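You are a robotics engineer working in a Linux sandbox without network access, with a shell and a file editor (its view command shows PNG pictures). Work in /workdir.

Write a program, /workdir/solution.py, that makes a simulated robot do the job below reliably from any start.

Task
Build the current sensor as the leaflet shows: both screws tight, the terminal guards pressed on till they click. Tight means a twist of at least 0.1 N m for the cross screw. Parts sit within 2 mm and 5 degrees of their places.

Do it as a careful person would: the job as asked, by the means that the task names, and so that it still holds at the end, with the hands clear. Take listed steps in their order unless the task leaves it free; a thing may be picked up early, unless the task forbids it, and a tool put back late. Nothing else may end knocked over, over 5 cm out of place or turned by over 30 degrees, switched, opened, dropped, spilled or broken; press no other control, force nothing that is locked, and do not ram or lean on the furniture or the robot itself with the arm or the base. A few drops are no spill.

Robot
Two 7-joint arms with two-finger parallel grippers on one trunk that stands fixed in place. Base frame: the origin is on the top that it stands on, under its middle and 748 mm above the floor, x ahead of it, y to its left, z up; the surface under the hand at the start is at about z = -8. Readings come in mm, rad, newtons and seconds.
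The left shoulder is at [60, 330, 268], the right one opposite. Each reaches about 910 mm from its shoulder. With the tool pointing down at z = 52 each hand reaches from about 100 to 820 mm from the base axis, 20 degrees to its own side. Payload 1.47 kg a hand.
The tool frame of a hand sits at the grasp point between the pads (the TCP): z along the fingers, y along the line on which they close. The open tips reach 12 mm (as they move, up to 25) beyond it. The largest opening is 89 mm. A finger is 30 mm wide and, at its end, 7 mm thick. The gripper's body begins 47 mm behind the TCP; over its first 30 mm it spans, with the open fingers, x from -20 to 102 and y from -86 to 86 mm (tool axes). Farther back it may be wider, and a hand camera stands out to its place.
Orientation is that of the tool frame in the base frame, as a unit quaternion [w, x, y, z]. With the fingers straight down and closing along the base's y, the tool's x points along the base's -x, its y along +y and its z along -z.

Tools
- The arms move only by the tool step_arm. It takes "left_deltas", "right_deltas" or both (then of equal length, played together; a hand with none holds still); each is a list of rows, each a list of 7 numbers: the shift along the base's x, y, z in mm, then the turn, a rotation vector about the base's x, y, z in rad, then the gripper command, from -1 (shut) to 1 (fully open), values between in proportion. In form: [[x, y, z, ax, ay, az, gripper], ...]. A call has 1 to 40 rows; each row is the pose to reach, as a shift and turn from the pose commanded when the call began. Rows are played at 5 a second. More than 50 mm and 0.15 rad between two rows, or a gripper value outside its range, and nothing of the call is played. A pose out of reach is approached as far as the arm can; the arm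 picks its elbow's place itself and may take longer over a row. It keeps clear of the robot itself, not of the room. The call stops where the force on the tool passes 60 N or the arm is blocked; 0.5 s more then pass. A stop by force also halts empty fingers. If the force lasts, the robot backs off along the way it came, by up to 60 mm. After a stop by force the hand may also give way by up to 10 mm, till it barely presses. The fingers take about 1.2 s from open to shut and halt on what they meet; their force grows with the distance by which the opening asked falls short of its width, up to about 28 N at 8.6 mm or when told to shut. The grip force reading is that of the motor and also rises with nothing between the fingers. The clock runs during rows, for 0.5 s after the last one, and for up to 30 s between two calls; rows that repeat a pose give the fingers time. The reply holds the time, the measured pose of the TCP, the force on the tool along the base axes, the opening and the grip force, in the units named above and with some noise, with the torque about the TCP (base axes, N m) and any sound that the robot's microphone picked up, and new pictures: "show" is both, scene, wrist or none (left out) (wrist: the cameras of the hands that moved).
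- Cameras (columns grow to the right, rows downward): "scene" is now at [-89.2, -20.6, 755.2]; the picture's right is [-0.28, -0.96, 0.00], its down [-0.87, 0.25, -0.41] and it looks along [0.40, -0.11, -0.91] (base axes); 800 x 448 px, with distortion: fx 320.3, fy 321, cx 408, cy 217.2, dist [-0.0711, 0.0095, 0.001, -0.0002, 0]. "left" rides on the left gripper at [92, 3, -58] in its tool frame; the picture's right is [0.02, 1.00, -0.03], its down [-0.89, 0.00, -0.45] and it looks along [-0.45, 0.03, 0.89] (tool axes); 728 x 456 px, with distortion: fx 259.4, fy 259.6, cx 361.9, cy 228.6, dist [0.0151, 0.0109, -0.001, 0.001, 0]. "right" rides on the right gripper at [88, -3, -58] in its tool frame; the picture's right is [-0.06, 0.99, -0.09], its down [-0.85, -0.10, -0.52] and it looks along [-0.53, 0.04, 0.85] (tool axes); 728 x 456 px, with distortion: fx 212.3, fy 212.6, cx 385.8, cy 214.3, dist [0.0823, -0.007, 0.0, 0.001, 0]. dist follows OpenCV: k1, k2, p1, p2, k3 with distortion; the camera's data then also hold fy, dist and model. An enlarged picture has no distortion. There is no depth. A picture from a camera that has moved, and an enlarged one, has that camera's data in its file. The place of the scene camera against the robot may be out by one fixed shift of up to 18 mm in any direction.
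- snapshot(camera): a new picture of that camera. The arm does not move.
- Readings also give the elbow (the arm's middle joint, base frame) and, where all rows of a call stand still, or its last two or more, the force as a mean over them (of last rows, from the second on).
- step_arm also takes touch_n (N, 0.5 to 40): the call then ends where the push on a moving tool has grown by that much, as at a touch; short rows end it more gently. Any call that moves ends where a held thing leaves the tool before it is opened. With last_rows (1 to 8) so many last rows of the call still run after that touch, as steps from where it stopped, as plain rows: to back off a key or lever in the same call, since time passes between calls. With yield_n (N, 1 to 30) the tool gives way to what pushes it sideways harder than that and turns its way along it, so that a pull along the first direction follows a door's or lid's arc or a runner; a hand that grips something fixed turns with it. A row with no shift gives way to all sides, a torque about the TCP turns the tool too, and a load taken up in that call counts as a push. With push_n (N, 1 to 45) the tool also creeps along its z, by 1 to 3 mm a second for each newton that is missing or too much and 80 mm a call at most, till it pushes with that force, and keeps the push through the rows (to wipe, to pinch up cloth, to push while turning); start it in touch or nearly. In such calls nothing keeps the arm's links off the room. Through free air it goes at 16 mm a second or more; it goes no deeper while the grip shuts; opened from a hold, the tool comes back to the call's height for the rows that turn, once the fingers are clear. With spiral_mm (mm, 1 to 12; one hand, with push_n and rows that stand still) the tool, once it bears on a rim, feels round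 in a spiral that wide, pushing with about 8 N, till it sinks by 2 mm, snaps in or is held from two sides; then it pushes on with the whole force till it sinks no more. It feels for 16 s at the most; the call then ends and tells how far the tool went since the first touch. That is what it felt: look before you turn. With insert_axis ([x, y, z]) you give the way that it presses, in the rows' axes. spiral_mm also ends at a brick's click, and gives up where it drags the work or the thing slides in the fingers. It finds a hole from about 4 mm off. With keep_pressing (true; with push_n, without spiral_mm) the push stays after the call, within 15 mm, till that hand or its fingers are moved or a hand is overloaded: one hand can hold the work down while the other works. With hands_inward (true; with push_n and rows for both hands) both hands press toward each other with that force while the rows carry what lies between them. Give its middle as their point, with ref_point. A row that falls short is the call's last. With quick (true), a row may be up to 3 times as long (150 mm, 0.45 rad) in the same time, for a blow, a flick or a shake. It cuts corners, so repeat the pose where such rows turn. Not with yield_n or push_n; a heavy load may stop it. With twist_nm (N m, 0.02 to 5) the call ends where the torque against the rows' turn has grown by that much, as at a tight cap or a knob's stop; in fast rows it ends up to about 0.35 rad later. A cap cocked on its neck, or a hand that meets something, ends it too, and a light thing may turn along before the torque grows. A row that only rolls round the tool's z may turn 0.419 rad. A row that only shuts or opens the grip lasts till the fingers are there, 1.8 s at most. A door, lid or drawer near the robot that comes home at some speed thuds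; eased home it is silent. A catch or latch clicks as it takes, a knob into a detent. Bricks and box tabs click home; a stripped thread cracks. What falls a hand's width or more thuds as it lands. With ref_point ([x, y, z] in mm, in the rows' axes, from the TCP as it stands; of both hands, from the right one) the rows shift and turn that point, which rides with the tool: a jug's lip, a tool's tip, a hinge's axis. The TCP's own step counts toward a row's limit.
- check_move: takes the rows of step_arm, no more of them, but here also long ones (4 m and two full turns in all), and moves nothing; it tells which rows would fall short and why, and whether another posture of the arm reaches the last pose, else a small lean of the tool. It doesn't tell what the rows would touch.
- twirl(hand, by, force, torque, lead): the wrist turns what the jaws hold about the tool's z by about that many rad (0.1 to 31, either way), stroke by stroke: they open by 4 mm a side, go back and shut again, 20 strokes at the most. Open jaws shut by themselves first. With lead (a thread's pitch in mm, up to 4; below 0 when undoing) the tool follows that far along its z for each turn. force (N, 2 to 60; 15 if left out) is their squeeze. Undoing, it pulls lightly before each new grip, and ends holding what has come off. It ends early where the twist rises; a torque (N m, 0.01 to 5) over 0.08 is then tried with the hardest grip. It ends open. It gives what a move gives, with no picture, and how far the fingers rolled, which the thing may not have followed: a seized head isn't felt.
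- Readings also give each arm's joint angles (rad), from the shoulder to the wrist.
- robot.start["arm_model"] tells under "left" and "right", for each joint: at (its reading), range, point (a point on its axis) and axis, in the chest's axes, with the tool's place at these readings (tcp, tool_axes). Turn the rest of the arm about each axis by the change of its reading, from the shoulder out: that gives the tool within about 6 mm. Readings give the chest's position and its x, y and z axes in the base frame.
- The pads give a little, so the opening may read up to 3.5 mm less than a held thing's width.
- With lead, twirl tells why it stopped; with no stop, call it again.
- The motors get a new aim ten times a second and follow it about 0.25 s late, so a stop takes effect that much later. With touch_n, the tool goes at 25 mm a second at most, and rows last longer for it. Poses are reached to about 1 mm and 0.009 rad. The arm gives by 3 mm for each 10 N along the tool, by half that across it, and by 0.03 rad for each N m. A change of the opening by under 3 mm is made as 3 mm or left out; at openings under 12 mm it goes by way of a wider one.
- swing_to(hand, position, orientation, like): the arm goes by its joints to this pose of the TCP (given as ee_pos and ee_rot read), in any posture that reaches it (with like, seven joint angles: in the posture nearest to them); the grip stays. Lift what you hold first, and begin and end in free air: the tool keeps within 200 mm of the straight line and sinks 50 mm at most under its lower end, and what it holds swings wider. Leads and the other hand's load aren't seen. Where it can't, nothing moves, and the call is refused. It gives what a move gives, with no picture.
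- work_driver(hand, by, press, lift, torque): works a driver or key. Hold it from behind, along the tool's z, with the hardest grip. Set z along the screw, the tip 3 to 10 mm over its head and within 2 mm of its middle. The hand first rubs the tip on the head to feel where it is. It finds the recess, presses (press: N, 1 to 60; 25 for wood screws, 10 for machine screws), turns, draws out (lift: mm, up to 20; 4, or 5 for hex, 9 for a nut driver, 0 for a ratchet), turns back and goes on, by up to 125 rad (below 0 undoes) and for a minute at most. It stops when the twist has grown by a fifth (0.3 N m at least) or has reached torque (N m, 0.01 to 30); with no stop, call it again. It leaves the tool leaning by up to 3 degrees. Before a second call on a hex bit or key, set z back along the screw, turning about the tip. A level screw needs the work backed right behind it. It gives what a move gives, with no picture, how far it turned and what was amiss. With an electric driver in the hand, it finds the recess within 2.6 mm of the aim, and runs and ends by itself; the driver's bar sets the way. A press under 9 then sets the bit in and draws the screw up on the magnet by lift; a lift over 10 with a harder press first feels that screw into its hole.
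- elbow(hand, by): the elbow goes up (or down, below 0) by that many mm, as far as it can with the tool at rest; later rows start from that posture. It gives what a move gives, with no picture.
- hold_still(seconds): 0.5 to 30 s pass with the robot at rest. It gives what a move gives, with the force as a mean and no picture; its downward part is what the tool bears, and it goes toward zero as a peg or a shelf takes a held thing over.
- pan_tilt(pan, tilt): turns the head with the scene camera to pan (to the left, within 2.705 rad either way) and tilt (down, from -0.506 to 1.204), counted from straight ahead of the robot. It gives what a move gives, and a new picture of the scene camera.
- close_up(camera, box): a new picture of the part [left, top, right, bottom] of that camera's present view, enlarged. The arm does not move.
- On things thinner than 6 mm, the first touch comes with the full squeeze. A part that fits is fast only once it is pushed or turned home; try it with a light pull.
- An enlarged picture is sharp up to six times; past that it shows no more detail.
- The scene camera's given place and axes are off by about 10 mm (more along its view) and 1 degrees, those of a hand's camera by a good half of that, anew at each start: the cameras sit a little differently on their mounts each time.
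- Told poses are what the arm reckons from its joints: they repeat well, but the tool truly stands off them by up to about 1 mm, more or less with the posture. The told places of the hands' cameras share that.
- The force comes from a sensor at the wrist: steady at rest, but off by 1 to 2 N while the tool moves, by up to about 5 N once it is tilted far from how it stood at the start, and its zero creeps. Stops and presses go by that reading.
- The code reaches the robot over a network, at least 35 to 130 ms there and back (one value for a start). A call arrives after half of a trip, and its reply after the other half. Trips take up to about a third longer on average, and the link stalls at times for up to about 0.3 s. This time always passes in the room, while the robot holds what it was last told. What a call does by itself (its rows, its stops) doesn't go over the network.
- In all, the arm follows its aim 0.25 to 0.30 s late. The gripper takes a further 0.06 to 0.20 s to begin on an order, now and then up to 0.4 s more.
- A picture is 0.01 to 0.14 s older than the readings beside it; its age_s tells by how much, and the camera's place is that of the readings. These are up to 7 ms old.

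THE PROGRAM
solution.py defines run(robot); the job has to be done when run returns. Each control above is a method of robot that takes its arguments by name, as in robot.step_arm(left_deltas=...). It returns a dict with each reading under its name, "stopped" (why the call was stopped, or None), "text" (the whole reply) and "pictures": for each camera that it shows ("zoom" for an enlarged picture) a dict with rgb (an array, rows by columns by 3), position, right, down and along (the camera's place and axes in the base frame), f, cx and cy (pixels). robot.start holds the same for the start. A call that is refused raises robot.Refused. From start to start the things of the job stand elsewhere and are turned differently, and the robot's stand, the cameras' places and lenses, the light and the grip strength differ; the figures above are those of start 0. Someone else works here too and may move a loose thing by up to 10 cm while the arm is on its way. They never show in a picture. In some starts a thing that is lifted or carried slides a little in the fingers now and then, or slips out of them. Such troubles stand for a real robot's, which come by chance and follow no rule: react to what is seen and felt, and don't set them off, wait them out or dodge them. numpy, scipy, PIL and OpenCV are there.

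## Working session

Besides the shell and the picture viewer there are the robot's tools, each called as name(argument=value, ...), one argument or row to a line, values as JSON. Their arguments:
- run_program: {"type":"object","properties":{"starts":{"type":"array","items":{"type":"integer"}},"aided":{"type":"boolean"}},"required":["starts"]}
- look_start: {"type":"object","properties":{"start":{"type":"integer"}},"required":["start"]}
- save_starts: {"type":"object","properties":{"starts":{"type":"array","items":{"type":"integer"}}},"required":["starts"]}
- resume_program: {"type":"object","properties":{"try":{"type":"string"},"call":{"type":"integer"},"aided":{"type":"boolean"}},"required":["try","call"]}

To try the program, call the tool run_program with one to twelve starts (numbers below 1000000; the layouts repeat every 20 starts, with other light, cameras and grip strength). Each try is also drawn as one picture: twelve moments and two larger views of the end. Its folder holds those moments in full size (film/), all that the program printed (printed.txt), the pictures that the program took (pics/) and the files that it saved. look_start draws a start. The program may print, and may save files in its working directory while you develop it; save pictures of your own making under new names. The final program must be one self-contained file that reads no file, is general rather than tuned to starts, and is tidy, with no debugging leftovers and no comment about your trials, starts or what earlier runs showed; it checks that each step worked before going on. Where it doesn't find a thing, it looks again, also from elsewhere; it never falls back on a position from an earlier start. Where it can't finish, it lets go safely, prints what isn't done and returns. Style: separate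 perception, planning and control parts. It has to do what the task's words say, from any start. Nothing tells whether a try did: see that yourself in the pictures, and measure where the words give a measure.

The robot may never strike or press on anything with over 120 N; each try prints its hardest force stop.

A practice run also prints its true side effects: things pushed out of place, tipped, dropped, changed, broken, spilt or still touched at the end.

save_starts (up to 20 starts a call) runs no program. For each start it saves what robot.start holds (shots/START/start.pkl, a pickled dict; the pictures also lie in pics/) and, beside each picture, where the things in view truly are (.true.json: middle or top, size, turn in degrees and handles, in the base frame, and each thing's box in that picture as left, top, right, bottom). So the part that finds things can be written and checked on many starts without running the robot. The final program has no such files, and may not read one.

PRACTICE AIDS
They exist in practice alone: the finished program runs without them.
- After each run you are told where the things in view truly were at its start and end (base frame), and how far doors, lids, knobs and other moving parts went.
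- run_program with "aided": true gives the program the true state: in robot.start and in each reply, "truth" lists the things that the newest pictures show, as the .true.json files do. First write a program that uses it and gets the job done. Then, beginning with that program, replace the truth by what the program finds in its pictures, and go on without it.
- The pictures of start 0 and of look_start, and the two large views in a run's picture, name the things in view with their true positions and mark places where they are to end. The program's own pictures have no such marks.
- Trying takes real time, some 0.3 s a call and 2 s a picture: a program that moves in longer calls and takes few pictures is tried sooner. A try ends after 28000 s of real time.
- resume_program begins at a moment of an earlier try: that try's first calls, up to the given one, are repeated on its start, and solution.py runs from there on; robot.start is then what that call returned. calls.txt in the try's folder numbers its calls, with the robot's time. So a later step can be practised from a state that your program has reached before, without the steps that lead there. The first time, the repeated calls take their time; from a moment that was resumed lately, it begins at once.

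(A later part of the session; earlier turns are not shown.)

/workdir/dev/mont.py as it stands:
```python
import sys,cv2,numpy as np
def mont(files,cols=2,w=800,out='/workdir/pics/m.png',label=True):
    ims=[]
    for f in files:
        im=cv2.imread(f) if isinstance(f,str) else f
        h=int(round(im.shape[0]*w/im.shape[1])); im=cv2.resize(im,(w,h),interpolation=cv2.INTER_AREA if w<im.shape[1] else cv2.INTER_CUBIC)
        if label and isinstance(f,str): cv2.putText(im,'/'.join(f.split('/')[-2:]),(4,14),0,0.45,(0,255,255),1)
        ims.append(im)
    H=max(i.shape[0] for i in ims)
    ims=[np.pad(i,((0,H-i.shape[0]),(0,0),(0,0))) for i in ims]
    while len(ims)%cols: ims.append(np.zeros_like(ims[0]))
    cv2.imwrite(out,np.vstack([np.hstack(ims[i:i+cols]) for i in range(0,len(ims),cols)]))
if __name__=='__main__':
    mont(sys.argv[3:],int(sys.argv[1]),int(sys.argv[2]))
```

```bash
cd /workdir && cat src/44_grasps.py src/17_kinds.py
```

```text
# ----------------------------------------------------------------------------------------------
# Planning: where the parts go and how they are held
# ----------------------------------------------------------------------------------------------

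class Stage:
    """One step of the leaflet: the seats in the base, and how far over its seat a part first meets a guide."""

    def __init__(self, kind, places, entry, yaw=0.0, touch=5.0):
        self.kind, self.places, self.entry, self.yaw, self.touch = kind, np.array(places, float), entry, yaw, touch

    def seat(self, number, scale):
        return pose(self.places[number] * scale, rot(self.yaw * EZ))


WIDEST = 60.0
PHASES = (0, -PITCH, PITCH)
BAR_TOP, HOOD_TOP = PEDESTAL_Z + BAR_THICKNESS, TOWER_Z + HOOD_PAD
STAGES = (Stage(CORE, [(x, 0, FLOOR_Z) for x in PHASES], 4.5),
          Stage(BAR, [(x, 0, PEDESTAL_Z) for x in PHASES], 16.0, QUARTER),
          Stage(BLOCK, [(x, 0, BAR_TOP) for x in PHASES], 12.5),
          Stage(BOARD, [(0, 0, LEDGE_Z)], 6.0),
          Stage(HOOD, [(0, 0, HOOD_TOP - HOOD_HEIGHT)], 19.0),
          Stage(SCREW, [(k * SCREW_X, 0, TOWER_Z + SHANK) for k in SIGNS], HOOD_PAD, touch=3.0),
          Stage(GUARD, [(0, k * STUD_Y, STUD_Z - 2) for k in SIGNS], 2.0))


def underneath(stage, seat, scale):
    """The stage before this one and the numbers of its parts on which a part at this seat comes to lie, in pairs."""
    return [(below, number) for below in STAGES[:STAGES.index(stage)][-1:] for number in range(below.kind.count)
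            if 1 in (stage.kind.count, below.kind.count) or abs(below.seat(number, scale)[0, 3] - seat[0, 3]) < 5]


class Hold:
    """A way to hold a thing: the fingertips' pose in its frame, its width there, and how it can be laid down."""

    def __init__(self, tips, width, cost=0.0, rest=None):
        self.tips, self.tool = tips, backed(tips, tip_reach(width))
        self.width, self.cost, self.rest = width, cost, rest


def fitting_holds(thing, scale):
    """The holds in which a part can be put into the base."""
    width, both_ways = np.ptp(thing.shape.bounds[:, 1]), (0, np.pi)
    if thing.kind is CORE:
        return [Hold(tool_down((0, 0, z), yaw), width, cost) for z, cost in ((11, 0), (15.5, 1)) for yaw in both_ways]
    if thing.kind is BAR:
        return [Hold(tool_down((-x * scale * np.cos(yaw), 0, z), yaw), width, 0.1 * abs(x - 34) + z)
                for x in (27, 34, 42, 50) for z in (-1, 0.4) for yaw in both_ways]
    if thing.kind is BLOCK:
        return [Hold(tool_down((0, 0, z), yaw), width, cost) for z, cost in ((3, 0), (7, 1)) for yaw in both_ways]
    if thing.kind is BOARD:
        return [Hold(tool_down((0, CONNECTOR_Y * scale, 6), yaw), 2 * CONNECTOR_RADIUS * scale, 1 - np.sin(yaw))
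                for yaw in np.arange(8) * np.pi / 4]
    if thing.kind is HOOD:
        return [Hold(tool_down((x, 0, 11), yaw), width, 0.04 * abs(x)) for x in (0, -20, 20) for yaw in both_ways]
    if thing.kind is SCREW:
        return [Hold(tool_down((0, 0, 1.5 * scale), 0, SCREW_LEAN) @ pose((11.3, 0, 5.4 * scale - 0.4)), width)]
    return [Hold(tool_down((x, 0, GUARD_HEIGHT * scale - 4), yaw), width, 0.05 * abs(x))
            for x in (0, -15, 15) for yaw in both_ways]


def finger_ends(width, spare):
    """Points round the ends of the fingers, from the middle between the tips."""
    arc = [(k * (12 + 4 * np.sin(a)), 4 * np.cos(a) - 4) for k in SIGNS for a in np.linspace(0, QUARTER, 4)]
    return np.array([(x, k * (width / 2 + spare + 7), z) for x, z in arc for k in SIGNS])


def cross_section(thing, across):
    """Points on the face that a pad meets when it comes along this axis."""
    if thing.kind is SCREW:
        return np.array([HEAD_HEIGHT / 3 * EZ])
    middle = thing.shape.bounds.mean(0)
    grid = np.array(box_corners(*(np.arange(low + 1, high, 2) for low, high in thing.shape.bounds.T)))
    face = grid[(grid @ across > (grid @ across).max() - 1) & (thing.shape.distance(grid) < 0)]
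    return face - np.outer((face - middle) @ across, across)


def quarter_turns(thing, up):
    """How often a thing with this side up must be tipped in the hand till it is upright."""
    wanted = max(((thing.kind.rest @ same)[2, :3] for same in thing.kind.symmetries), key=lambda v: v @ up)
    width = np.ptp(thing.shape.bounds, axis=0) @ np.abs(np.cross(up, wanted))
    return 0 if up @ wanted > 0.9 else 1 if up @ wanted > -0.5 and width < WIDEST else 2


def landings(thing, across, up):
    """The ways to let go of a thing that is held along an axis: on a face or tipped toward it; each with a cost."""
    def rest(top):
        return pose(rotation=np.array([np.cross(across, top), across, top]))

    found = []
    for top in [thing.kind.rest[2, :3]] if thing.kind.round else [v for v in AXES if v @ across == 0 and v @ up > -0.5]:
        cost = 5 * quarter_turns(thing, top)
        if cost and thing.kind is BAR:
            found += [(1, turn(k * 0.4 * EX) @ rest(top)) for k in SIGNS if top[1]]
            continue
        found.append((cost, rest(top)))
        if top @ up < 0.3 and thing.kind.small:
            found.append((cost + 1, rest(rot(1.12 * unit(np.cross(up, top))) @ up)))
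    return found


def rough_holds(thing, table):
    """Holds by any two faces, to lay a thing down elsewhere and, if it has tumbled, more nearly upright."""
    size, up = np.ptp(thing.shape.bounds, axis=0), thing.pose[2, :3]
    corners, holds = np.vstack(thing.shape.corners), []
    for across in (EY, -EY) if thing.kind.round else AXES:
        width, down = abs(size @ across), unit(across * (across @ up) - up)
        if abs(across @ up) > 0.72 or width > WIDEST:
            continue
        down = next((v for v in AXES if v @ down > 0.94 and not thing.kind.round), down)
        face, along = cross_section(thing, across), np.cross(across, down)
        middle, length = (face.min(0) + face.max(0)) / 2, np.ptp(face @ along)
        slides, pitches = np.linspace(-1, 1, 7 if length > 50 else 5), (0, -0.5, 0.5, 1.05)
        for (cost, rest), slide, pitch in itertools.product(landings(thing, across, -down), slides, pitches):
            tips = pose(middle, np.column_stack([along, across, down]) @ rot(pitch * EY))
            tips = shifted(tips, slide * (max(length / 2 - 7, 0) * along + 11.3 * tips[:3, 0]))
            top, ends = rest[2, :3], apply(tips, finger_ends(width, 5))
            if not -0.65 < np.arctan2(tips[:3, 0] @ top, -tips[:3, 2] @ top) < 1.15:
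                continue
            floors = (up, table - thing.pose[2, 3]), (top, (corners @ top).min())
            deepest = min(7, *(((ends @ v).min() - floor) / max(-tips[:3, 2] @ v, 0.1) for v, floor in floors))
            for less in (0.2, 4, 8, 12):
                T = backed(tips, less - deepest)
                under_pad = box_distance(apply(inverse(T), face), (-12, -99, -99), (12, 99, -4)) < 2.5
                if under_pad.sum() >= min(len(face), 8):
                    holds.append(Hold(T, width, cost + 1.5 * abs(slide) + abs(pitch) + 0.3 * less, rest))
    return holds + skewed(holds, up) + endwise_holds(thing, table) if thing.kind.round else holds


def endwise_holds(thing, table):
    """Holds of a lying screw by its two ends, which need no room beside it."""
    if abs(thing.pose[2, 2]) > 0.5:
        return []
    yaw, lowest = np.arctan2(*thing.pose[1::-1, 2]), apply(thing.pose, np.vstack(thing.shape.corners))[:, 2].min()
    tips = [(tool_down((*thing.centre[:2], max(lowest, table)), yaw + k * QUARTER) @ pose(slide * EX), abs(slide))
            for k in SIGNS for slide in (0, -6, 6, -10, 10, -12, 12)]
    return [Hold(inverse(thing.pose) @ T, np.ptp(thing.shape.bounds[:, 2]), 4 + slide / 6) for T, slide in tips]


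def skewed(holds, up):
    """More holds for a round thing: from all sides if it stands, a little askew if it lies."""
    stands = abs(up[2]) > 0.9
    spins = [turn(k * np.pi / 12 * EZ) for k in range(1, 12)] if stands else [turn(k * 0.3 * up) for k in SIGNS]
    return [Hold(spin @ h.tips, h.width, h.cost + 1, h.rest @ inverse(spin)) for h in holds for spin in spins]


def nose_holds(scale):
    """Holds across the front of the screwdriver's handle, with the camera toward the tip."""
    return [Hold(turn(roll * EZ) @ turn(-QUARTER * EY) @ tool_down((14 * scale, 0, 15 * abs(roll) - 10), np.pi),
                 26 * scale, 5 * abs(roll)) for roll in (0, -0.3, 0.3)]


def rear_hold(scale, side):
    """The hold of the screwdriver from behind."""
    return Hold(tool_down((0, 0, 55 * scale), -side * QUARTER), 28.4 * scale)


def meeting_pose(side):
    """The screwdriver's pose when it changes hands; its handle leans toward this side."""
    return pose((340, 0, 200), rot(EZ * side * (QUARTER + 0.3)) @ rot(0.5 * EY))


def presenting_pose(planner, point):
    """A tool pose beside the fixture in which a point of the tool frame lies toward the other arm."""
    y = planner.world.fixture.pose[1, 3]
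    yaw = np.arctan2(point[1], point[0]) - planner.side * QUARTER
    tools = [tool_down((300, y - np.copysign(200, y), 150), yaw + spin) for spin in (0, -0.4, 0.4)]
    return min(tools, key=lambda T: planner.effort(T, 0))


@functools.lru_cache(None)
def finger_points(width, opening):
    """Points on the fingers and their links, both at the opening and shut on the width."""
    return np.vstack([surface_points(box, 3.5 if k < 4 else 10) for gap in (width, opening)
                      for k, box in enumerate(hand_boxes(gap)[:6])])


def finger_room(world, tool, width, opening, skip):
    """The least distance of the fingers from the things round them; the tips may just touch what lies below."""
    points = apply(tool, finger_points(round(width), round(opening))) + 1.3 * EZ
    points = points[points[:, 2] < world.table + 75]
    return min([t.shape.distance(apply(inverse(t.pose), points)).min(initial=99)
                for t in world.near(tool[:3, 3], 70, skip)], default=99)


def standoff(world, tool, opening, thing):
    """How far back along its fingers the hand can go from this pose without meeting the room."""
    distances, hand = np.arange(0, 131, 10), hand_points(round(opening), 17.0)
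    points = carried([backed(tool, d) for d in distances], hand)
    free = world.wall_distance(points).min(1) > 6
    if not free[0] or world.distance(points[0, hand[:, 2] < -25], [thing]).min() < 2:
        return 0
    return distances[np.append(free, False).argmin() - 1]


class Plan:
    """Which arm takes which thing in which hold, the place to which it brings it, and the tool's way there."""

    def __init__(self, arm, thing, hold, opening, cost=0.0, place=None, way=()):
        self.arm, self.thing, self.hold, self.opening = arm, thing, hold, opening
        self.cost, self.place, self.way = cost, place, way

    @property
    def tool(self):
        return self.thing.pose @ self.hold.tool


def cheapest(plans):
    return min((plan for plan in plans if plan and plan.cost < np.inf), key=lambda plan: plan.cost, default=None)


def parts_round(world, things):
    """The loose parts next to these things, the nearest first."""
    def gap(part):
        return min(norm(part.centre - thing.centre) - thing.radius for thing in things) - part.radius

    return sorted((t for stage in STAGES for t in world.loose(stage.kind) if t not in things and gap(t) < 15), key=gap)


def wedged_onto(world, thing):
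    """The long parts that reach into this one."""
    def depth(other):
        return -box_distance(apply(inverse(thing.pose) @ other.pose, other.shape.points), *thing.shape.bounds).min()

    long_parts = [t for t in parts_round(world, [thing]) if not t.kind.small and t.trust > SURE]
    return [t for t in long_parts if depth(t) > 1.5 and not thing.kind.small]


def burdens(world, thing):
    """The loose things that lie on this one."""
    def lies_on(other):
        points = apply(inverse(thing.pose) @ other.pose, other.shape.points)
        over = points[box_distance(points[:, :2], *thing.shape.bounds[:, :2]) < -2]
        return len(over) > 8 and over[:, 2].mean() > thing.shape.corners[0][:, 2].max() + 1

    raised = [t for t in parts_round(world, [thing]) if t.pose[2, 3] > world.table + 0.8]
    return [t for t in raised if not t.kind.small and lies_on(t)]


def free_holds(world, thing, holds):
    """The best of the holds for which the hand has room, each with a cost and an opening."""
    found = []
    for hold in sorted(holds, key=lambda h: h.cost):
        tool = thing.pose @ hold.tool
        lowest = apply(tool, finger_ends(hold.width, 2) + tip_reach(hold.width) * EZ)[:, 2].min()
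        if lowest < world.table - 0.9 or sum(norm(rotvec(inverse(h.tool) @ hold.tool)) < 0.1 for _, h, _ in found) > 2:
            continue
        room, spare = max((min(finger_room(world, tool, hold.width, hold.width + 2 * spare, [thing]), spare), spare)
                          for spare in (2.5, 5) if hold.width + 2 * spare > 12)
        distance = standoff(world, tool, hold.width + 2 * spare, thing) if room > 0.8 else 0
        if distance >= 50:
            found.append((hold.cost + 5 / room + 0.01 * (130 - distance), hold, hold.width + 2 * spare))
    return sorted(found, key=first)


def plan_carrying(planners, world, thing, holds, places):
    """The best plan to take a thing in one of the holds to one of the places(planner, hold), or None."""
    best = Plan(None, thing, None, 0, np.inf)
    for (cost, hold, opening), (arm, planner) in itertools.product(free_holds(world, thing, holds), planners.items()):
        tool = thing.pose @ hold.tool
        cost += planner.effort(tool, 60) if cost + 3 < best.cost else np.inf
        if cost + 2.5 >= best.cost:
            continue
        loaded = planner.holding(hold.width, thing, inverse(hold.tool))
        goals = sorted(((cost + extra + planner.effort(place @ hold.tool, 50), place)
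                        for extra, place in places(planner, hold)), key=first)
        for least, place in goals[:6]:
            if least + 2 < best.cost:
                strain, way = loaded.carriage(tool, place @ hold.tool)
                best = cheapest([best, Plan(arm, thing, hold, opening, least + 0.6 * strain, place, way)]) or best
    return cheapest([best])


def plan_fitting(planners, world, thing, seat):
    """The best plan to take a part and put it on its seat."""
    turns = [turn(k * np.pi / 8 * EZ) for k in range(16)] if thing.kind is SCREW else thing.kind.symmetries[:2]

    def has_room(tool, width):
        wrist = apply(inverse(world.base.pose), backed(tool, 90)[:3, 3])
        over_hood = box_distance(wrist[:2], *world.shape(HOOD).bounds[:, :2]) < 30
        return finger_room(world, tool, width, width + 3, [thing]) > -1.2 and not (over_hood and thing.kind is SCREW)

    def seats(_, hold):
        places = [world.base.pose @ seat @ same for same in turns]
        return [(0, place) for place in places if has_room(place @ hold.tool, hold.width)]

    return plan_carrying(planners, world, thing, fitting_holds(thing, world.scale), seats)


def free_places(world, thing, hold):
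    """Poses on free patches of the table in which the thing can be laid down from this hold, each with a cost.

    The screwdriver is best laid where both arms get at it.
    """
    spots = np.array(box_corners(np.arange(160, 541, 20), np.arange(-460, 461, 20), [world.table + 5]), float)
    others = [box_distance(apply(inverse(t.pose), spots), *t.shape.bounds) for t in world.things if t is not thing]
    room = np.min([world.wall_distance(spots) - 60, *others], 0) - thing.radius
    costs = np.linalg.norm(spots - thing.centre, axis=1) / 300 + np.abs(spots[:, 0] - 320) / 150
    costs += np.maximum(45 - room, 0) / 6 + np.maximum(np.abs(spots[:, 1]) - 180, 0) / 15 * (thing.kind is DRIVER)
    rest, places = thing.kind.rest if hold.rest is None else hold.rest, []
    yaw = heading(thing.pose @ hold.tool @ turn(QUARTER * EZ)) - heading(rest @ hold.tool @ turn(QUARTER * EZ))
    for _ in range(5):
        spot, cost = spots[costs.argmin()], costs.min()
        costs[np.linalg.norm(spots - spot, axis=1) < 90] = np.inf
        for spin in (0, -0.8, 0.8, -1.6, 1.6):
            T = resting_pose(thing.kind, thing.shape, (0, rotvec(rest)), spot - 5 * EZ, yaw + spin)
            if standoff(world, T @ hold.tool, hold.width + 10, thing) >= 50:
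                places.append((cost + 0.4 * abs(spin), T))
    return places


def plan_moving(planners, world, thing):
    """The best plan to lay a thing on a free patch of the table."""
    holds = nose_holds(world.scale) if thing.kind is DRIVER else rough_holds(thing, world.table)
    return plan_carrying(planners, world, thing, holds, lambda _, hold: free_places(world, thing, hold))


def gaps_round(world, thing, shift):
    """How far the edges of a thing would be from all else, if it were shifted like that."""
    points = apply(thing.pose, thing.shape.points[::2]) + shift + EZ
    others = world.near(points[0], 2 * thing.radius + 25, [thing])
    gaps = [t.shape.distance(apply(inverse(t.pose), points)) for t in others]
    return np.minimum(np.min([world.wall_distance(points), *gaps], 0), 25)


def free_shifts(world, thing):
    """The shifts by which a thing can slide, each with a cost that falls with the room that it gains."""
    now = gaps_round(world, thing, 0)
    for yaw in heading(world.fixture.pose) + np.arange(24) * np.pi / 12:
        for length in range(5, 136, 5):
            gaps = gaps_round(world, thing, length * rot(yaw * EZ) @ EX)
            if gaps.min() < min(now.min(), 2) - 0.5:
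                break
            if length % 15 == 0 and gaps.mean() > min(now.mean() + 2, 24):
                yield 0.03 * length - 0.5 * gaps.mean(), yaw, length


def pushing_holds(thing, yaw, table):
    """The poses of the shut fingers behind a thing that is to be pushed in this direction."""
    frame = pose((*thing.centre[:2], 0), rot(yaw * EZ))
    corners = apply(inverse(frame) @ thing.pose, np.vstack(thing.shape.corners))
    (rear, _, bottom), height = corners.min(0), np.ptp(corners[:, 2])
    for k, offset in itertools.product(range(4), (0, -1, 1)):
        behind, aside = (10, 9) if k % 2 else (19, 3)
        tips = tool_down((rear - behind, offset * aside, max(bottom, table) + min(0.4 * height, 6.5)), k * QUARTER)
        yield Hold(inverse(thing.pose) @ frame @ tips, 0, abs(offset) - k % 2)


def plan_pushing(planners, world, thing):
    """The best plan to push a thing with the shut fingers to where there is more room round it."""
    plans = []
    for cost, yaw, length in sorted(free_shifts(world, thing)):
        places = [shifted(thing.pose, d * rot(yaw * EZ) @ EX) for d in range(0, length + 1, 15)]
        for hold in pushing_holds(thing, yaw, world.table) if len(plans) < 20 else ():
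            tools = [place @ hold.tool for place in places]
            if all(finger_room(world, T, 0, 0, [thing]) > 1 and standoff(world, T, 0, thing) >= 50 for T in tools):
                efforts = {arm: max(planner.effort(tools[i], 50) for i in (0, -1)) for arm, planner in planners.items()}
                plans += [Plan(arm, thing, hold, 0, cost + hold.cost + effort, places[-1])
                          for arm, effort in efforts.items() if effort < np.inf]
    return cheapest(plans)


def driving_effort(planner, screw):
    """How awkward it is for an arm to stand the screwdriver on a screw."""
    return min(planner.effort(tool_down(screw.pose[:3, 3] + 185 * EZ, k * QUARTER), 45) for k in range(4))


def plan_handing(planners, world, driver, efforts):
    """The best plan to bring the screwdriver to the other hand, given the effort of working it for each side."""
    def meetings(planner, _):
        return [(efforts[-planner.side], meeting_pose(-planner.side))]

    return plan_carrying(planners, world, driver, nose_holds(world.scale), meetings)


def plan_returning(planners, world, driver):
    """The best plan to bring the screwdriver to where it lay at first."""
    return plan_carrying(planners, world, driver, nose_holds(world.scale), lambda *_: [(0, world.homes[DRIVER])])


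def easiest(planners, tools):
    """Of the arms and the tool poses, the pair that is least awkward."""
    return min(itertools.product(planners, tools), key=lambda pair: planners[pair[0]].effort(pair[1], 40))
NONE = (0, 0)
HALF_TURN = turn(np.pi * EZ)


class Kind:
    """A kind of thing: its model, how it looks from above and how it may lie.

    A pattern lists frames round one middle: colour, weight, outer half sizes and inner half sizes.
    A rest is a height and a turn; odd rests are those of a thing that has tumbled.
    """

    def __init__(self, name, count, shape, pattern, rests=((0, 0 * EZ),), odd_rests=(), same=(HALF_TURN,), sized=True):
        self.name, self.count, self.shape, self.pattern, self.sized = name, count, shape, pattern, sized
        self.rests, self.odd_rests = rests, odd_rests
        self.colour = pattern[0][0]
        self.symmetries = [np.eye(4), *same]
        self.rest = turn(rests[0][1])
        self.small = np.ptp(shape.bounds, axis=0).max() < 40
        self.round = len(shape.rounds) > 0 and not shape.rounds[:, :2].any()


def rack_kind(name, half_span, half_length, height):
    rails = (half_span + 4, half_length), (half_span - 4, 99)
    pattern = (("light", 1.2, *rails), ("light", -0.6, (half_span - 8, half_length), (99, 8)),
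               ("light", -0.6, (half_span + 18, half_length + 14), (half_span + 10, half_length + 6)))
    return Kind(name, 1, rack_shape(half_span, half_length, height), pattern, sized=False)


SCREW_LEAN = 1.32
ON_OTHER_FACES = [(0, k * QUARTER * EX) for k in (1, 2)] + [(0, QUARTER * EY)]
CORE = Kind("core", 3, core_shape(),
            (("other", 1, (11, 8), NONE), ("other", -0.7, (31, 28), (23, 20)), ("blue", -1, (11, 8), NONE),
             ("warm", -1, (11, 8), NONE), ("light", -0.35, (11, 8), NONE)), odd_rests=ON_OTHER_FACES)
BAR = Kind("bar", 3, bar_shape(), (("warm", 1, (47, 5), NONE), ("warm", -0.6, (60, 15), (53, 10))),
           [(0, 0 * EY), (12, 0 * EY), (0, 0.13 * EY), (0, -0.13 * EY), (0, 0.21 * EY), (0, -0.21 * EY)],
           [(0, k * angle * EX) for k in SIGNS for angle in (0.6, 0.95)] + [(0, QUARTER * EX)],
           (HALF_TURN, turn(np.pi * EX), turn(np.pi * EY)))
BLOCK = Kind("sensing block", 3, block_shape(), (("blue", 1.1, (11, 9), NONE), ("blue", -1, (27, 25), (20, 18))),
             odd_rests=ON_OTHER_FACES)
BOARD = Kind("board", 1, board_shape(),
             (("laminate", 0.6, (60, 19), NONE), ("laminate", -0.5, (71, 29), (65, 23)),
              ("rim", 0.7, (64, 22.5), (61, 19.5)), *[(c, -0.3, (60, 19), NONE) for c in ("grey", "blue", "warm")]),
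             [(0, 0 * EY), (4, 0 * EY), (10, 0 * EY)] + [(0, k * v) for k in SIGNS for v in (0.1 * EY, 0.17 * EX)],
             same=())
HOOD = Kind("hood", 1, hood_shape(), (("light", 1, (78, 24), NONE), ("light", -0.9, (100, 46), (92, 38))), same=())
SCREW = Kind("screw", 2, screw_shape(),
             (("other", 1.1, (4, 4), NONE), ("other", -0.8, (16, 16), (11, 11)), ("blue", -1, (4, 4), NONE),
              ("warm", -1, (4, 4), NONE)), [(0, SCREW_LEAN * EY)], [(0, np.pi * EY)], same=())
GUARD = Kind("terminal guard", 2, guard_shape(), (("warm", 1, (52, 6), NONE), ("warm", -0.6, (66, 19), (59, 13))),
             odd_rests=[(0, k * 0.11 * EY) for k in SIGNS] + [(10, 0 * EY)] + ON_OTHER_FACES[:2])
DRIVER = Kind("screwdriver", 1, driver_shape().scaled(0.99),
              (("dark", 0.35, (28, 11), NONE), ("warm", 0.8, (50, 8), (34, 99)), ("warm", -1, (25, 11), NONE)),
              [(0, QUARTER * EY)], same=())
HOLDER = Kind("screw holder", 1, holder_shape(), (("light", 1, (32, 12), NONE), ("light", -1.5, (47, 27), (40, 20))),
              sized=False)
KINDS = (rack_kind("bar rack", 28.1, 62.2, 12.0), rack_kind("board rack", 45.1, 20.0, 10.0), HOLDER, DRIVER,
         HOOD, BOARD, GUARD, BAR, BLOCK, CORE, SCREW)
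FIXTURE_PATTERN = (("dark", 0.3, (78, 46), NONE), ("blue", -0.4, (78, 46), NONE), ("light", 0.25, (96, 62), (88, 54)),
                   ("dark", -0.2, (96, 62), (88, 54)), ("blue", 0.45, (111, 60), (98, 60)),
                   ("blue", -0.3, (125, 80), (114, 72)))
```

```bash
cd /workdir && cat src/18_world.py dev/t42.py dev/olib.py
```

```text
# ----------------------------------------------------------------------------------------------
# What is known about the table
# ----------------------------------------------------------------------------------------------

# Grades of trust in a thing that was seen, by the share of its edges that the pictures confirm.
PLAIN, CERTAIN, SURE, LIKELY, ODD_REST_DOUBT = 0.75, 0.68, 0.55, 0.33, 0.12
CEILING = 880.0


class Thing:
    """A thing on the table: its kind, its model and the pose in which it was last seen."""

    def __init__(self, kind, shape, T, trust=1.0):
        self.kind, self.shape, self.pose, self.trust = kind, shape, T, trust
        self.seat = None
        self.measured = self.secured = self.tight = False

    @property
    def centre(self):
        return apply(self.pose, np.mean(self.shape.bounds, 0))

    @property
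    def radius(self):
        return norm(np.diff(self.shape.bounds, axis=0)) / 2

    @property
    def screen(self):
        return self.shape, self.pose


def box_distance(points, low, high):
    outside = np.maximum(np.subtract(low, points), points - high)
    return np.linalg.norm(np.maximum(outside, 0), axis=-1) + np.minimum(outside.max(-1), 0)


def post_distance(points, x, y, radius, top):
    return np.maximum(np.hypot(points[..., 0] - x, points[..., 1] - y) - radius, points[..., 2] - top)


def mast_distance(points):
    """How far points are from the mast that bears the scene camera, with its foot and bracket."""
    lean = -0.14 * np.maximum(points[..., 2] - 100, 0)
    return np.min([post_distance(points, 0, 0, 50, 38), post_distance(points, 0, 0, 37, 100),
                   box_distance(points, (-105, -21, 80), (75, 21, 107)), post_distance(points, lean, 0, 28, 900),
                   np.linalg.norm(points - (-110, 0, 760), axis=-1) - 90], 0)


def column_distance(points, sides=SIGNS):
    """How far points are from the columns on which the arms stand."""
    return np.min([[post_distance(points, 60, 330 * k, 52, 330), post_distance(points, 60, 330 * k, 64, 25),
                    post_distance(points, -5, 330 * k, 45, 70),
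                    box_distance(points, (-30, 330 * k - 66, -20), (137, 330 * k + 66, 0))] for k in sides], (0, 1))


class Backdrop:
    """The leaflet, the bins and the shelves behind the fixture, as a field of distances in the fixture's frame."""

    STEP, NEAREST, SHELVES = 10.0, 130.0, 430.0
    X, Y, Z = np.arange(-750, 751, STEP), np.arange(-100, 451, STEP), np.arange(-10, 401, STEP)

    def __init__(self, front=165.0, bins=False):
        """For each x, front tells at which y the table ends being free, and bins whether a bin stands there."""
        depth = self.Y - np.broadcast_to(front, self.X.shape)[:, None]
        walls = np.minimum(42 + ndimage.maximum_filter1d(depth, 7, axis=0), 76)
        heights = np.where(np.reshape(bins, (-1, 1)), walls, np.minimum(1.5 * depth, 290))
        heights = np.where(self.Y >= self.SHELVES, 1e3, np.where(depth < 0, -99, heights))
        self.field = ndimage.distance_transform_edt(self.Z > heights[..., None], self.STEP) - 3

    def distance(self, points):
        cells = (np.reshape(points, (-1, 3)) - (self.X[0], self.Y[0], self.Z[0])) / self.STEP
        return ndimage.map_coordinates(self.field, cells.T, order=1, mode="nearest").reshape(np.shape(points)[:-1])


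class World:
    """What is known about the table and the things on it."""

    def __init__(self):
        self.table = -5.0
        self.scale = 1.0
        self.fixture, self.base = Thing(None, fixture_shape(), np.eye(4)), Thing(None, base_shape(), np.eye(4))
        self.things = [self.fixture, self.base]
        self.backdrop = Backdrop()
        self.base_home, self.homes = None, {}
        self.surveyed = False
        self.empty_spots, self.strays = [], []

    def resize(self, scale):
        self.base.shape = self.base.shape.scaled(scale / self.scale)
        self.scale = scale

    def shape(self, kind):
        return kind.shape.scaled(self.scale if kind.sized else 1.0)

    def loose(self, kind):
        return [thing for thing in self.things if thing.kind is kind and thing.seat is None]

    def fitted(self, kind=None):
        return [thing for thing in self.things if thing.seat is not None and kind in (None, thing.kind)]

    def fitted_at(self, kind, seat):
        return next((t for t in self.fitted(kind) if norm(t.seat[:2, 3] - seat[:2, 3]) < 5), None)

    def forget(self, thing):
        """Gives a thing up for lost; if that was close to the sensor, it may lie on it."""
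        self.things = [t for t in self.things if t is not thing]
        self.surveyed = False
        if self.on_fixture(thing.centre, 30):
            self.strays.append(thing)

    def is_ruled_out(self, thing):
        misses = sum(thing.kind is kind and norm((thing.centre - spot)[:2]) < 12 for kind, spot in self.empty_spots)
        return misses >= (3 if thing.trust > CERTAIN else 1)

    def take_note(self, found):
        """Adds things that were found; of each kind the likeliest stay."""
        found = [thing for thing in found if not self.is_ruled_out(thing)]
        for kind in KINDS:
            new = [thing for thing in found if thing.kind is kind]
            known = [old for old in self.loose(kind) if all(norm(old.centre - t.centre) > 14 for t in new)]
            ranked = sorted(known + new, key=lambda t: -t.trust)
            self.things = [t for t in self.things if t not in self.loose(kind)]
            self.things += ranked[:kind.count - len(self.fitted(kind))]

    def on_fixture(self, point, margin=0.0):
        return (np.abs(apply(inverse(self.fixture.pose), point)) < self.fixture.shape.bounds[1] + margin)[:2].all()

    def near(self, point, reach, skip=()):
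        return [t for t in self.things if t not in skip and norm(t.centre - point) < reach + t.radius]

    def move_base(self, T):
        self.base.pose = T
        for thing in self.fitted():
            thing.pose = T @ thing.seat

    def backdrop_distance(self, points):
        return self.backdrop.distance(apply(inverse(self.fixture.pose), points))

    def wall_distance(self, points):
        """How far points are from the mast, the arms' columns and the backdrop."""
        return np.min([mast_distance(points), column_distance(points), self.backdrop_distance(points)], 0)

    def is_open(self, point):
        """Whether a part could lie at this point of the table."""
        point = np.append(point[:2], self.table)
        free = min(self.wall_distance(point), point[0] + 40)
        return free > 3 and abs(apply(inverse(self.fixture.pose), point)[0]) < 620

    def room_distance(self, points):
        """How far points are from the table top and from all that is tall, but for the arms."""
        z = points[..., 2]
        return np.min([z - self.table, CEILING - z, mast_distance(points), self.backdrop_distance(points)], 0)

    def work_distance(self, points):
        """How far points are from the space that the parts on the table and the finished sensor may take up."""
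        low, high = self.fixture.shape.bounds
        sensor = box_distance(apply(inverse(self.fixture.pose), points), low, (*high[:2], 65))
        return np.minimum(sensor, points[..., 2] - self.table - 35)

    def distance(self, points, skip=()):
        """How far points are from the room, the arms' columns and the boxes round the things."""
        found = np.minimum(self.room_distance(points), column_distance(points))
        low = points[..., 2] < self.table + 130
        for thing in self.things:
            if thing not in skip and low.any():
                local = apply(inverse(thing.pose), points[low])
                found[low] = np.minimum(found[low], box_distance(local, *thing.shape.bounds))
        return found
# hood offset on the base, per picture, after tightening
exec(open('/workdir/dev/olib.py').read())
log=lambda *a:None
for run in sorted(glob.glob('/workdir/runs/0[456]*')):
    if not os.path.exists(run+'/kept.pkl') or not os.path.exists(run+'/kept'): continue
    if sys.argv[1:] and run.split('start')[1] not in sys.argv[1:]: continue
    D=pickle.load(open(run+'/kept.pkl','rb'))
    held=[d for d in D if d['label']=='held' and d['kind']=='terminal guard']
    if not held: continue
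    out=[]
    fs=sorted(glob.glob(run+'/state_*'),key=lambda f:int(f.split('_')[-1][:-4])); f=[f for f in fs if int(f.split('_')[-1][:-4])<=held[0]['n']][-1]
    world=make_world(pickle.load(open(f,'rb'))); s=world.scale
    shape=world.base.shape
    for b in world.fitted(BAR): shape=shape.joined(b.shape,b.seat)
    hood,=world.fitted(HOOD); sides=set()
    for d in [d for d in D if d['label']=='base' and d['n']>held[0]['n']][:12]:
        h=next((h for h in held if d['n']==h['n']+1),None)
        world.move_base(d['fit']); p=unpack(d)
        guards=[(world.shape(GUARD),d['fit']@pose((0,k*STUD_Y*s,BAR_TOP*s))) for k in sides]+([(world.shape(GUARD),h['fit'])] if h else [])
        if h: sides.add(np.sign(apply(inverse(d['fit']),h['fit'][:3,3])[1]))
        screens=[t.screen for t in world.fitted() if t.kind is not BAR]+guards+[world.fixture.screen]
        T0=shifted(d['fit'],(world.base_home[2,3]-d['fit'][2,3])*EZ*0)
        fit=fit_pose([p],shape,T0,(1,1,0,0,0,0.01),1.5,screens)
        top=fit_pose([p],hood.shape,T0@hood.seat,(1,1,0,0,0,0.01),1.5,guards+[t.screen for t in world.fitted(SCREW)+world.fitted(BOARD)])
        S=inverse(fit.pose)@top.pose
        out.append('%s[%.1f %.1f %d]'%('h' if h else '',*S[:2,3],1e3*rotvec(S)[2]))
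    print(run.split('/')[-1],'%.2f'%world.scale,*out,flush=True)
import pickle,os,sys,glob,time
sys.path.insert(0,'/workdir/dev')
for f in sorted(glob.glob('/workdir/src/[0-9]*.py')): exec(compile(open(f).read(),f,'exec'))
from mont import mont
np.set_printoptions(precision=2,suppress=True,linewidth=200)
def campose(p): 
    U,_,V=np.linalg.svd(np.stack([p['right'],p['down'],p['along']],1)); return pose(p['position'],U@V)
def load(run):
    S=pickle.load(open(glob.glob(f'/workdir/runs/{run}*/shots.pkl')[0],'rb')); out=[]
    for p in S:
        q=Picture(p,campose(p),p['cam']); q.d=p; q.told=q.camera.copy(); q.label=p['name']; out.append(q)
    return out
def ortho(p,T,hx,hy,res=4,grid=10,gamma=1):
    xs=np.arange(-hx*res,hx*res+1)/res; ys=-np.arange(-hy*res,hy*res+1)/res
    G=np.stack([*np.meshgrid(xs,ys),np.zeros((len(ys),len(xs)))],-1)
    im=p.colours(apply(T,G))[:,:,::-1]; im=(255*(im/255.)**gamma).astype(np.uint8).copy()
    if grid:
        o=im.copy()
        for v in range(-int(hx//grid)*grid,int(hx)+1,grid):
            u=int((v+hx)*res); cv2.line(o,(u,0),(u,im.shape[0]),(0,255,255),1)
        for v in range(-int(hy//grid)*grid,int(hy)+1,grid):
            u=int((hy-v)*res); cv2.line(o,(0,u),(im.shape[1],u),(0,255,255),1)
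        im=cv2.addWeighted(im,0.75,o,0.25,0)
        for v in range(-int(hx//grid)*grid,int(hx)+1,grid): cv2.putText(im,str(v),(int((v+hx)*res)-8,10),0,0.33,(0,0,255),1)
        for v in range(-int(hy//grid)*grid,int(hy)+1,grid): cv2.putText(im,str(v),(0,int((hy-v)*res)+3),0,0.33,(0,0,255),1)
    return im
def draw(p,items,up=2,gamma=1,screens=()):
    im=cv2.resize((255*(p.rgb[:,:,::-1]/255.)**gamma).astype(np.uint8),None,fx=up,fy=up,interpolation=cv2.INTER_CUBIC)
    for k,(sh,T) in enumerate(items):
        P,_=visible_edges(p,sh,T,screens)
        for u in p.project(apply(T,P)): cv2.circle(im,tuple(np.round(((u+0.5)*up-0.5)*16).astype(int)),20,[(0,0,255),(0,255,255),(255,0,255),(255,255,0)][k%4],-1,cv2.LINE_AA,4)
    return im
def unpack(d):
    p=Picture(dict(d,rgb=cv2.imread(d['rgb'])[:,:,::-1].copy() if isinstance(d['rgb'],str) else cv2.imdecode(d['rgb'],1)),d['camera'].copy(),d['name']); p.screens=[(hand_shape(g),T) for g,T in d['hands']]; p.d=d; return p
log=print
def make_world(st):
    world=World(); world.__dict__.update(st.get('more',{})); world.table=st['table']; world.resize(st['scale'])
    if 'backdrop' in st: world.backdrop.__dict__.update(st['backdrop'])
    for i,(k,d) in enumerate(st['things']):
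        if i>1: kind=next(x for x in KINDS if x.name==k); world.things.append(Thing(kind,world.shape(kind),None))
        world.things[i].__dict__.update(d)
    return world
def offline(run,n=None):
    fs=sorted(glob.glob(f'/workdir/runs/{run}*/state_*'),key=lambda f:int(f.split('_')[-1][:-4])); f=fs[1] if n is None else min(fs,key=lambda f:abs(int(f.split('_')[-1][:-4])-n))
    st=pickle.load(open(f,'rb')); world=make_world(st)
    class R: start=st['start']
    rig=Rig(R,world)
    for c,(t,e) in zip((rig.scene,*[a.camera for a in rig.arms]),st['cams']): c.told,c.error=t,e
    return rig,world
def rebackdrop(run,world):
    D=pickle.load(open(glob.glob(f'/workdir/runs/{run}*/kept.pkl')[0],'rb'))
    world.backdrop=find_backdrop(PlanView(unpack(next(d for d in D if d['label']=='survey')),(-80,-660),(700,660),world.table+7,2.0),world)
```

```bash
cd /workdir && cat src/66_drive.py && grep -n "def joined" -A22 src/15_shape.py && grep -n "def fit_pose" -A50 src/20_picture.py
```

```text
# ----------------------------------------------------------------------------------------------
# The job: tightening the screws with the screwdriver
# ----------------------------------------------------------------------------------------------

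TWIST, STROKE = 0.22, 2.6


def holds_from_behind(arm):
    return arm.load is not None and arm.load.kind is DRIVER and abs(arm.hold.tool[2, 2]) > 0.9


def hand_over(giver):
    """Passes the screwdriver to the other hand: from a hold across it to one from behind, or back."""
    taker, driver, scale = giver.other, giver.load, giver.world.scale
    back = holds_from_behind(giver)
    side = (giver if back else taker).planner.side
    hold = nose_holds(scale)[0] if back else rear_hold(scale, side)
    plan = Plan(taker, driver, hold, hold.width + 18)
    taker.park()
    giver.travel(meeting_pose(side) @ inverse(giver.load_pose))
    taker.grip(plan.opening)
    taker.travel(backed(meeting_pose(side) @ hold.tool, 100))
    for _ in range(3):
        measure_load(giver, [taker.camera], (0, -0.3, 0.3))
        shift, spin = difference(driver.pose, meeting_pose(side))
        if norm(shift) < 6 and norm(spin) < 0.06:
            break
        giver.move(meeting_pose(side) @ inverse(giver.load_pose), touch_n=5)
        driver.pose = giver.pose @ giver.load_pose
    grasp(plan)
    giver.release(18)
    giver.move(backed(giver.pose, 100))
    giver.park()


def watching_pose(helper, point, world):
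    """An easy pose from which the helper's camera sees the point from the side, askew to the base; and that side."""
    planner = helper.lone_planner
    yaws = heading(world.base.pose) + np.add.outer(np.arange(4) * QUARTER, (0.55, 1.0)).ravel()
    views = [(helper.view(point, yaw, 1.05, 250), yaw) for yaw in yaws if np.sin(yaw) * planner.side > 0.55]
    return min(views, key=lambda view: planner.effort(view[0], 0) + 99 * (planner.hand_room(view[0])[0] < 15))


def held_tip(arm):
    """The point of the held screwdriver in the tool frame."""
    return apply(arm.load_pose, arm.load.shape.bounds[0, 2] * EZ)


def measure_tip(arm, screw, world):
    """Finds tip and screw with both hands' cameras; gives the way from the tip to the head, and the head's height."""
    arm.rest(1)
    guess, head = apply(arm.pose, held_tip(arm)), apply(screw.pose, HEAD_HEIGHT * EZ)
    pictures = [arm.other.camera.close_up([head, guess + 15 * EZ], 20),
                arm.camera.close_up([head, guess + 50 * EZ], 16)]
    tip = find_tip(pictures, guess, arm.pose, world.scale)
    seen, height = find_screw(pictures, screw, world, tip.pose)
    way = apply(seen.pose, HEAD_HEIGHT * world.scale * EZ) - tip.pose[:3, 3]
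    keep(pictures, 'tip', fit=seen.pose, kind='screw', more=[('tip', tip.pose)])  # DEV
    log('tip', round(tip.support, 2), (inverse(arm.pose) @ tip.pose)[:3, 3], 'screw', round(seen.support, 2), round(height, 1), 'way', way)  # DEV
    if min(tip.support, seen.support) < 0.35:
        raise Trouble("the tip of the screwdriver is not to be seen at the screw")
    point = apply(inverse(arm.pose), tip.pose[:3, 3])
    arm.load_pose = turn(np.cross(unit(held_tip(arm)), unit(point))) @ arm.load_pose
    arm.load_pose = shifted(arm.load_pose, point - held_tip(arm))
    screw.pose = seen.pose
    return way, height


def stroke(arm, screw, world):
    """Sets the bit into the screw's head and turns it once under pressure; tells whether the screw is tight."""
    for _ in range(4):
        way, _ = measure_tip(arm, screw, world)
        if norm(way[:2]) < 0.9 and way[2] > -7:
            break
        arm.shift(way + 4.5 * EZ, touch_n=3)
    arm.shift(-12 * EZ, touch_n=3)
    angles = [0, 0, 0, 0, *np.linspace(0, STROKE, 30), STROKE - 0.08, STROKE - 0.08]
    poses = [swung(arm.pose, apply(arm.pose, held_tip(arm)), -angle * EZ) for angle in angles]
    if "torque" not in (arm.play(poses, push_n=10, twist_nm=TWIST) or ""):
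        return False
    arm.shift(6 * EZ)
    way, height = measure_tip(arm, screw, world)
    return norm(way[:2]) < 3.5 and height < 2.5


def drive(arm, screw, world):
    """Turns a screw with the screwdriver till it is tight, while the other hand's camera watches."""
    def above(height, angle=0.0):
        place = screw.pose[:3, 3] + (HEAD_HEIGHT + height + norm(held_tip(arm))) * EZ
        return tool_down(place, yaw - angle) @ turn(np.cross(unit(held_tip(arm)), EZ))

    helper = arm.other
    helper.park()
    view, yaw = watching_pose(helper, screw.pose[:3, 3], world)
    yaw -= min((-QUARTER, QUARTER), key=lambda angle: arm.planner.effort(above(0, angle + STROKE / 2), 35))
    arm.travel(above(35), [above(0), above(0, STROKE)])
    arm.rest(1)
    measure_base(arm, world)
    helper.grip(FULL_GAP)
    helper.travel(view)
    for _ in range(24):
        creep(arm, above(0), (20, 14), touch=3.0)
        screw.tight = stroke(arm, screw, world)
        arm.shift(28 * EZ, 12)
        if screw.tight:
            return
    raise Trouble("a screw does not get tight")


def tighten_screws(rig, world):
    log('===== tighten', 'call', SPY[0].n, 'real', round(time.time() - SPY[0].t0)); save_state(rig, world, SPY[0].n)  # DEV
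    slack = [screw for screw in world.fitted(SCREW) if not screw.tight]
    if slack:
        efforts = {planner.side: max(driving_effort(planner, screw) for screw in slack)
                   for planner in rig.planners.values()}
        giver = fetch(rig, world, DRIVER, functools.partial(plan_handing, efforts=efforts)).arm
        hand_over(giver)
        for screw in slack:
            drive(giver.other, screw, world)


def return_driver(rig, world):
    """Makes sure that the screwdriver lies where it was taken from."""
    survey(rig, world)
    driver, home = locate(rig, world, DRIVER)[0], Thing(DRIVER, world.shape(DRIVER), world.homes[DRIVER])
    log('driver off by', driver.centre - home.centre, bearing(driver) - bearing(home))  # DEV
    if norm(driver.centre - home.centre) > 25 or abs(wrap(bearing(driver) - bearing(home))) > 0.25:
        lay_down(fetch(rig, world, DRIVER, plan_returning).arm, world, home.pose)
70:    def joined(self, other, T):
71-        """This shape together with another one, which has the pose T in it."""
72-        shape = self.scaled(1.0)
73-        shape._add(apply(T, other.points), other.tangents @ T[:3, :3].T)
74-        for corners in other.corners:
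75-            shape.solid(apply(T, corners))
76-        return shape
77-
78-    @functools.cached_property
79-    def bounds(self):
80-        corners = np.vstack(self.corners)
81-        return np.array([corners.min(0), corners.max(0)])
82-
83-    @property
84-    def box(self):
85-        return np.array(box_corners(*self.bounds.T))
86-
87-    def edges(self, eye):
88-        """Edge samples and their tangents, with the outlines of round parts as seen from eye."""
89-        centres, radii = self.rounds[:, :3], self.rounds[:, 3:]
90-        side = radii * unit(np.cross(EZ, eye - centres))
91-        return (np.vstack([self.points, centres + side, centres - side]),
92-                np.vstack([self.tangents, np.tile(EZ, (2 * len(centres), 1))]))
251:def fit_pose(pictures, shape, prior, sigma, reach=2.0, screens=(), frame=None):
252-    """Refines a pose; sigma tells how far it may be off along and about the axes of frame (else: of the base)."""
253-    frame = pose(apply(prior, shape.bounds.mean(0))) if frame is None else frame
254-    inside, x = inverse(frame) @ prior, np.zeros(6)
255-    while True:
256-        sightings = [Sighting(p, shape, nudged(frame, x) @ inside, reach, screens) for p in pictures]
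257-
258-        def model(x):
259-            return [apply(inverse(s.picture.camera) @ nudged(frame, x) @ inside, s.points) for s in sightings]
260-
261-        x = settle(sightings, model, x, np.asarray(sigma, float), reach / 3)
262-        if reach <= 0.6:
263-            break
264-        reach = max(reach * 0.55, 0.6)
265-    count = sum(len(s.points) for s in sightings)
266-    return Fit(nudged(frame, x) @ inside, support(sightings, model(x), shape.roughness), count)
267-
268-
269-def edge_scores(picture, shape, T, offsets, spread, screens=()):
270-    """How well the shape's edges match the picture when they are shifted by each of these pixel offsets."""
271-    points, normals = visible_edges(picture, shape, T, screens)
272-    if len(points) < 12:
273-        return np.zeros(len(offsets))
274-    thin = len(points) // 250 + 1
275-    pixels, offsets = np.round(picture.project(apply(T, points[::thin]))).astype(int), np.round(offsets).astype(int)
276-    bins = np.round(np.arctan2(normals[::thin, 1], normals[::thin, 0]) / np.pi * Picture.DIRECTIONS).astype(int)
277-    columns, rows = (np.clip(pixels[:, k, None] + offsets[:, k], 0, picture.size[k] - 1) for k in (0, 1))
278-    return picture.edge_maps(spread)[bins[:, None] % Picture.DIRECTIONS, rows, columns].mean(0)
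279-
280-
281-def best_shift(picture, shape, T, reach, screens=(), spread=2):
282-    """Slides the shape's edges over the picture: the best score and the pose, at the same height, that gives it."""
283-    n = int(np.ceil(reach * picture.density(T[:3, 3]) / spread))
284-    offsets = spread * np.mgrid[-n:n + 1, -n:n + 1].reshape(2, -1).T
285-    scores = edge_scores(picture, shape, T, offsets, spread, screens)
286-    pixel = picture.project(T[:3, 3]) + offsets[scores.argmax()] * scores.any()
287-    return float(scores.max()), pose(picture.at_height(pixel, T[2, 3]), T[:3, :3])
288-
289-
290-def best_place(pictures, shape, T, reach, depth):
291-    """Slides a shape across the first picture, then along that ray in the others: the best score and its pose."""
292-    spreads = [p.spread(T[:3, 3], 1.3) for p in pictures]
293-    score, T = best_shift(pictures[0], shape, T, reach, spread=spreads[0])
294-    middle = apply(T, shape.bounds.mean(0))
295-    shifts = np.outer(np.arange(-depth, depth + 1), unit(middle - pictures[0].eye))
296-    scores = np.full(len(shifts), score)
297-    for picture, spread in zip(pictures[1:], spreads[1:]):
298-        scores += edge_scores(picture, shape, T, picture.project(middle + shifts) - picture.project(middle), spread)
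299-    return scores.max() / len(pictures), shifted(T, shifts[scores.argmax()])
```

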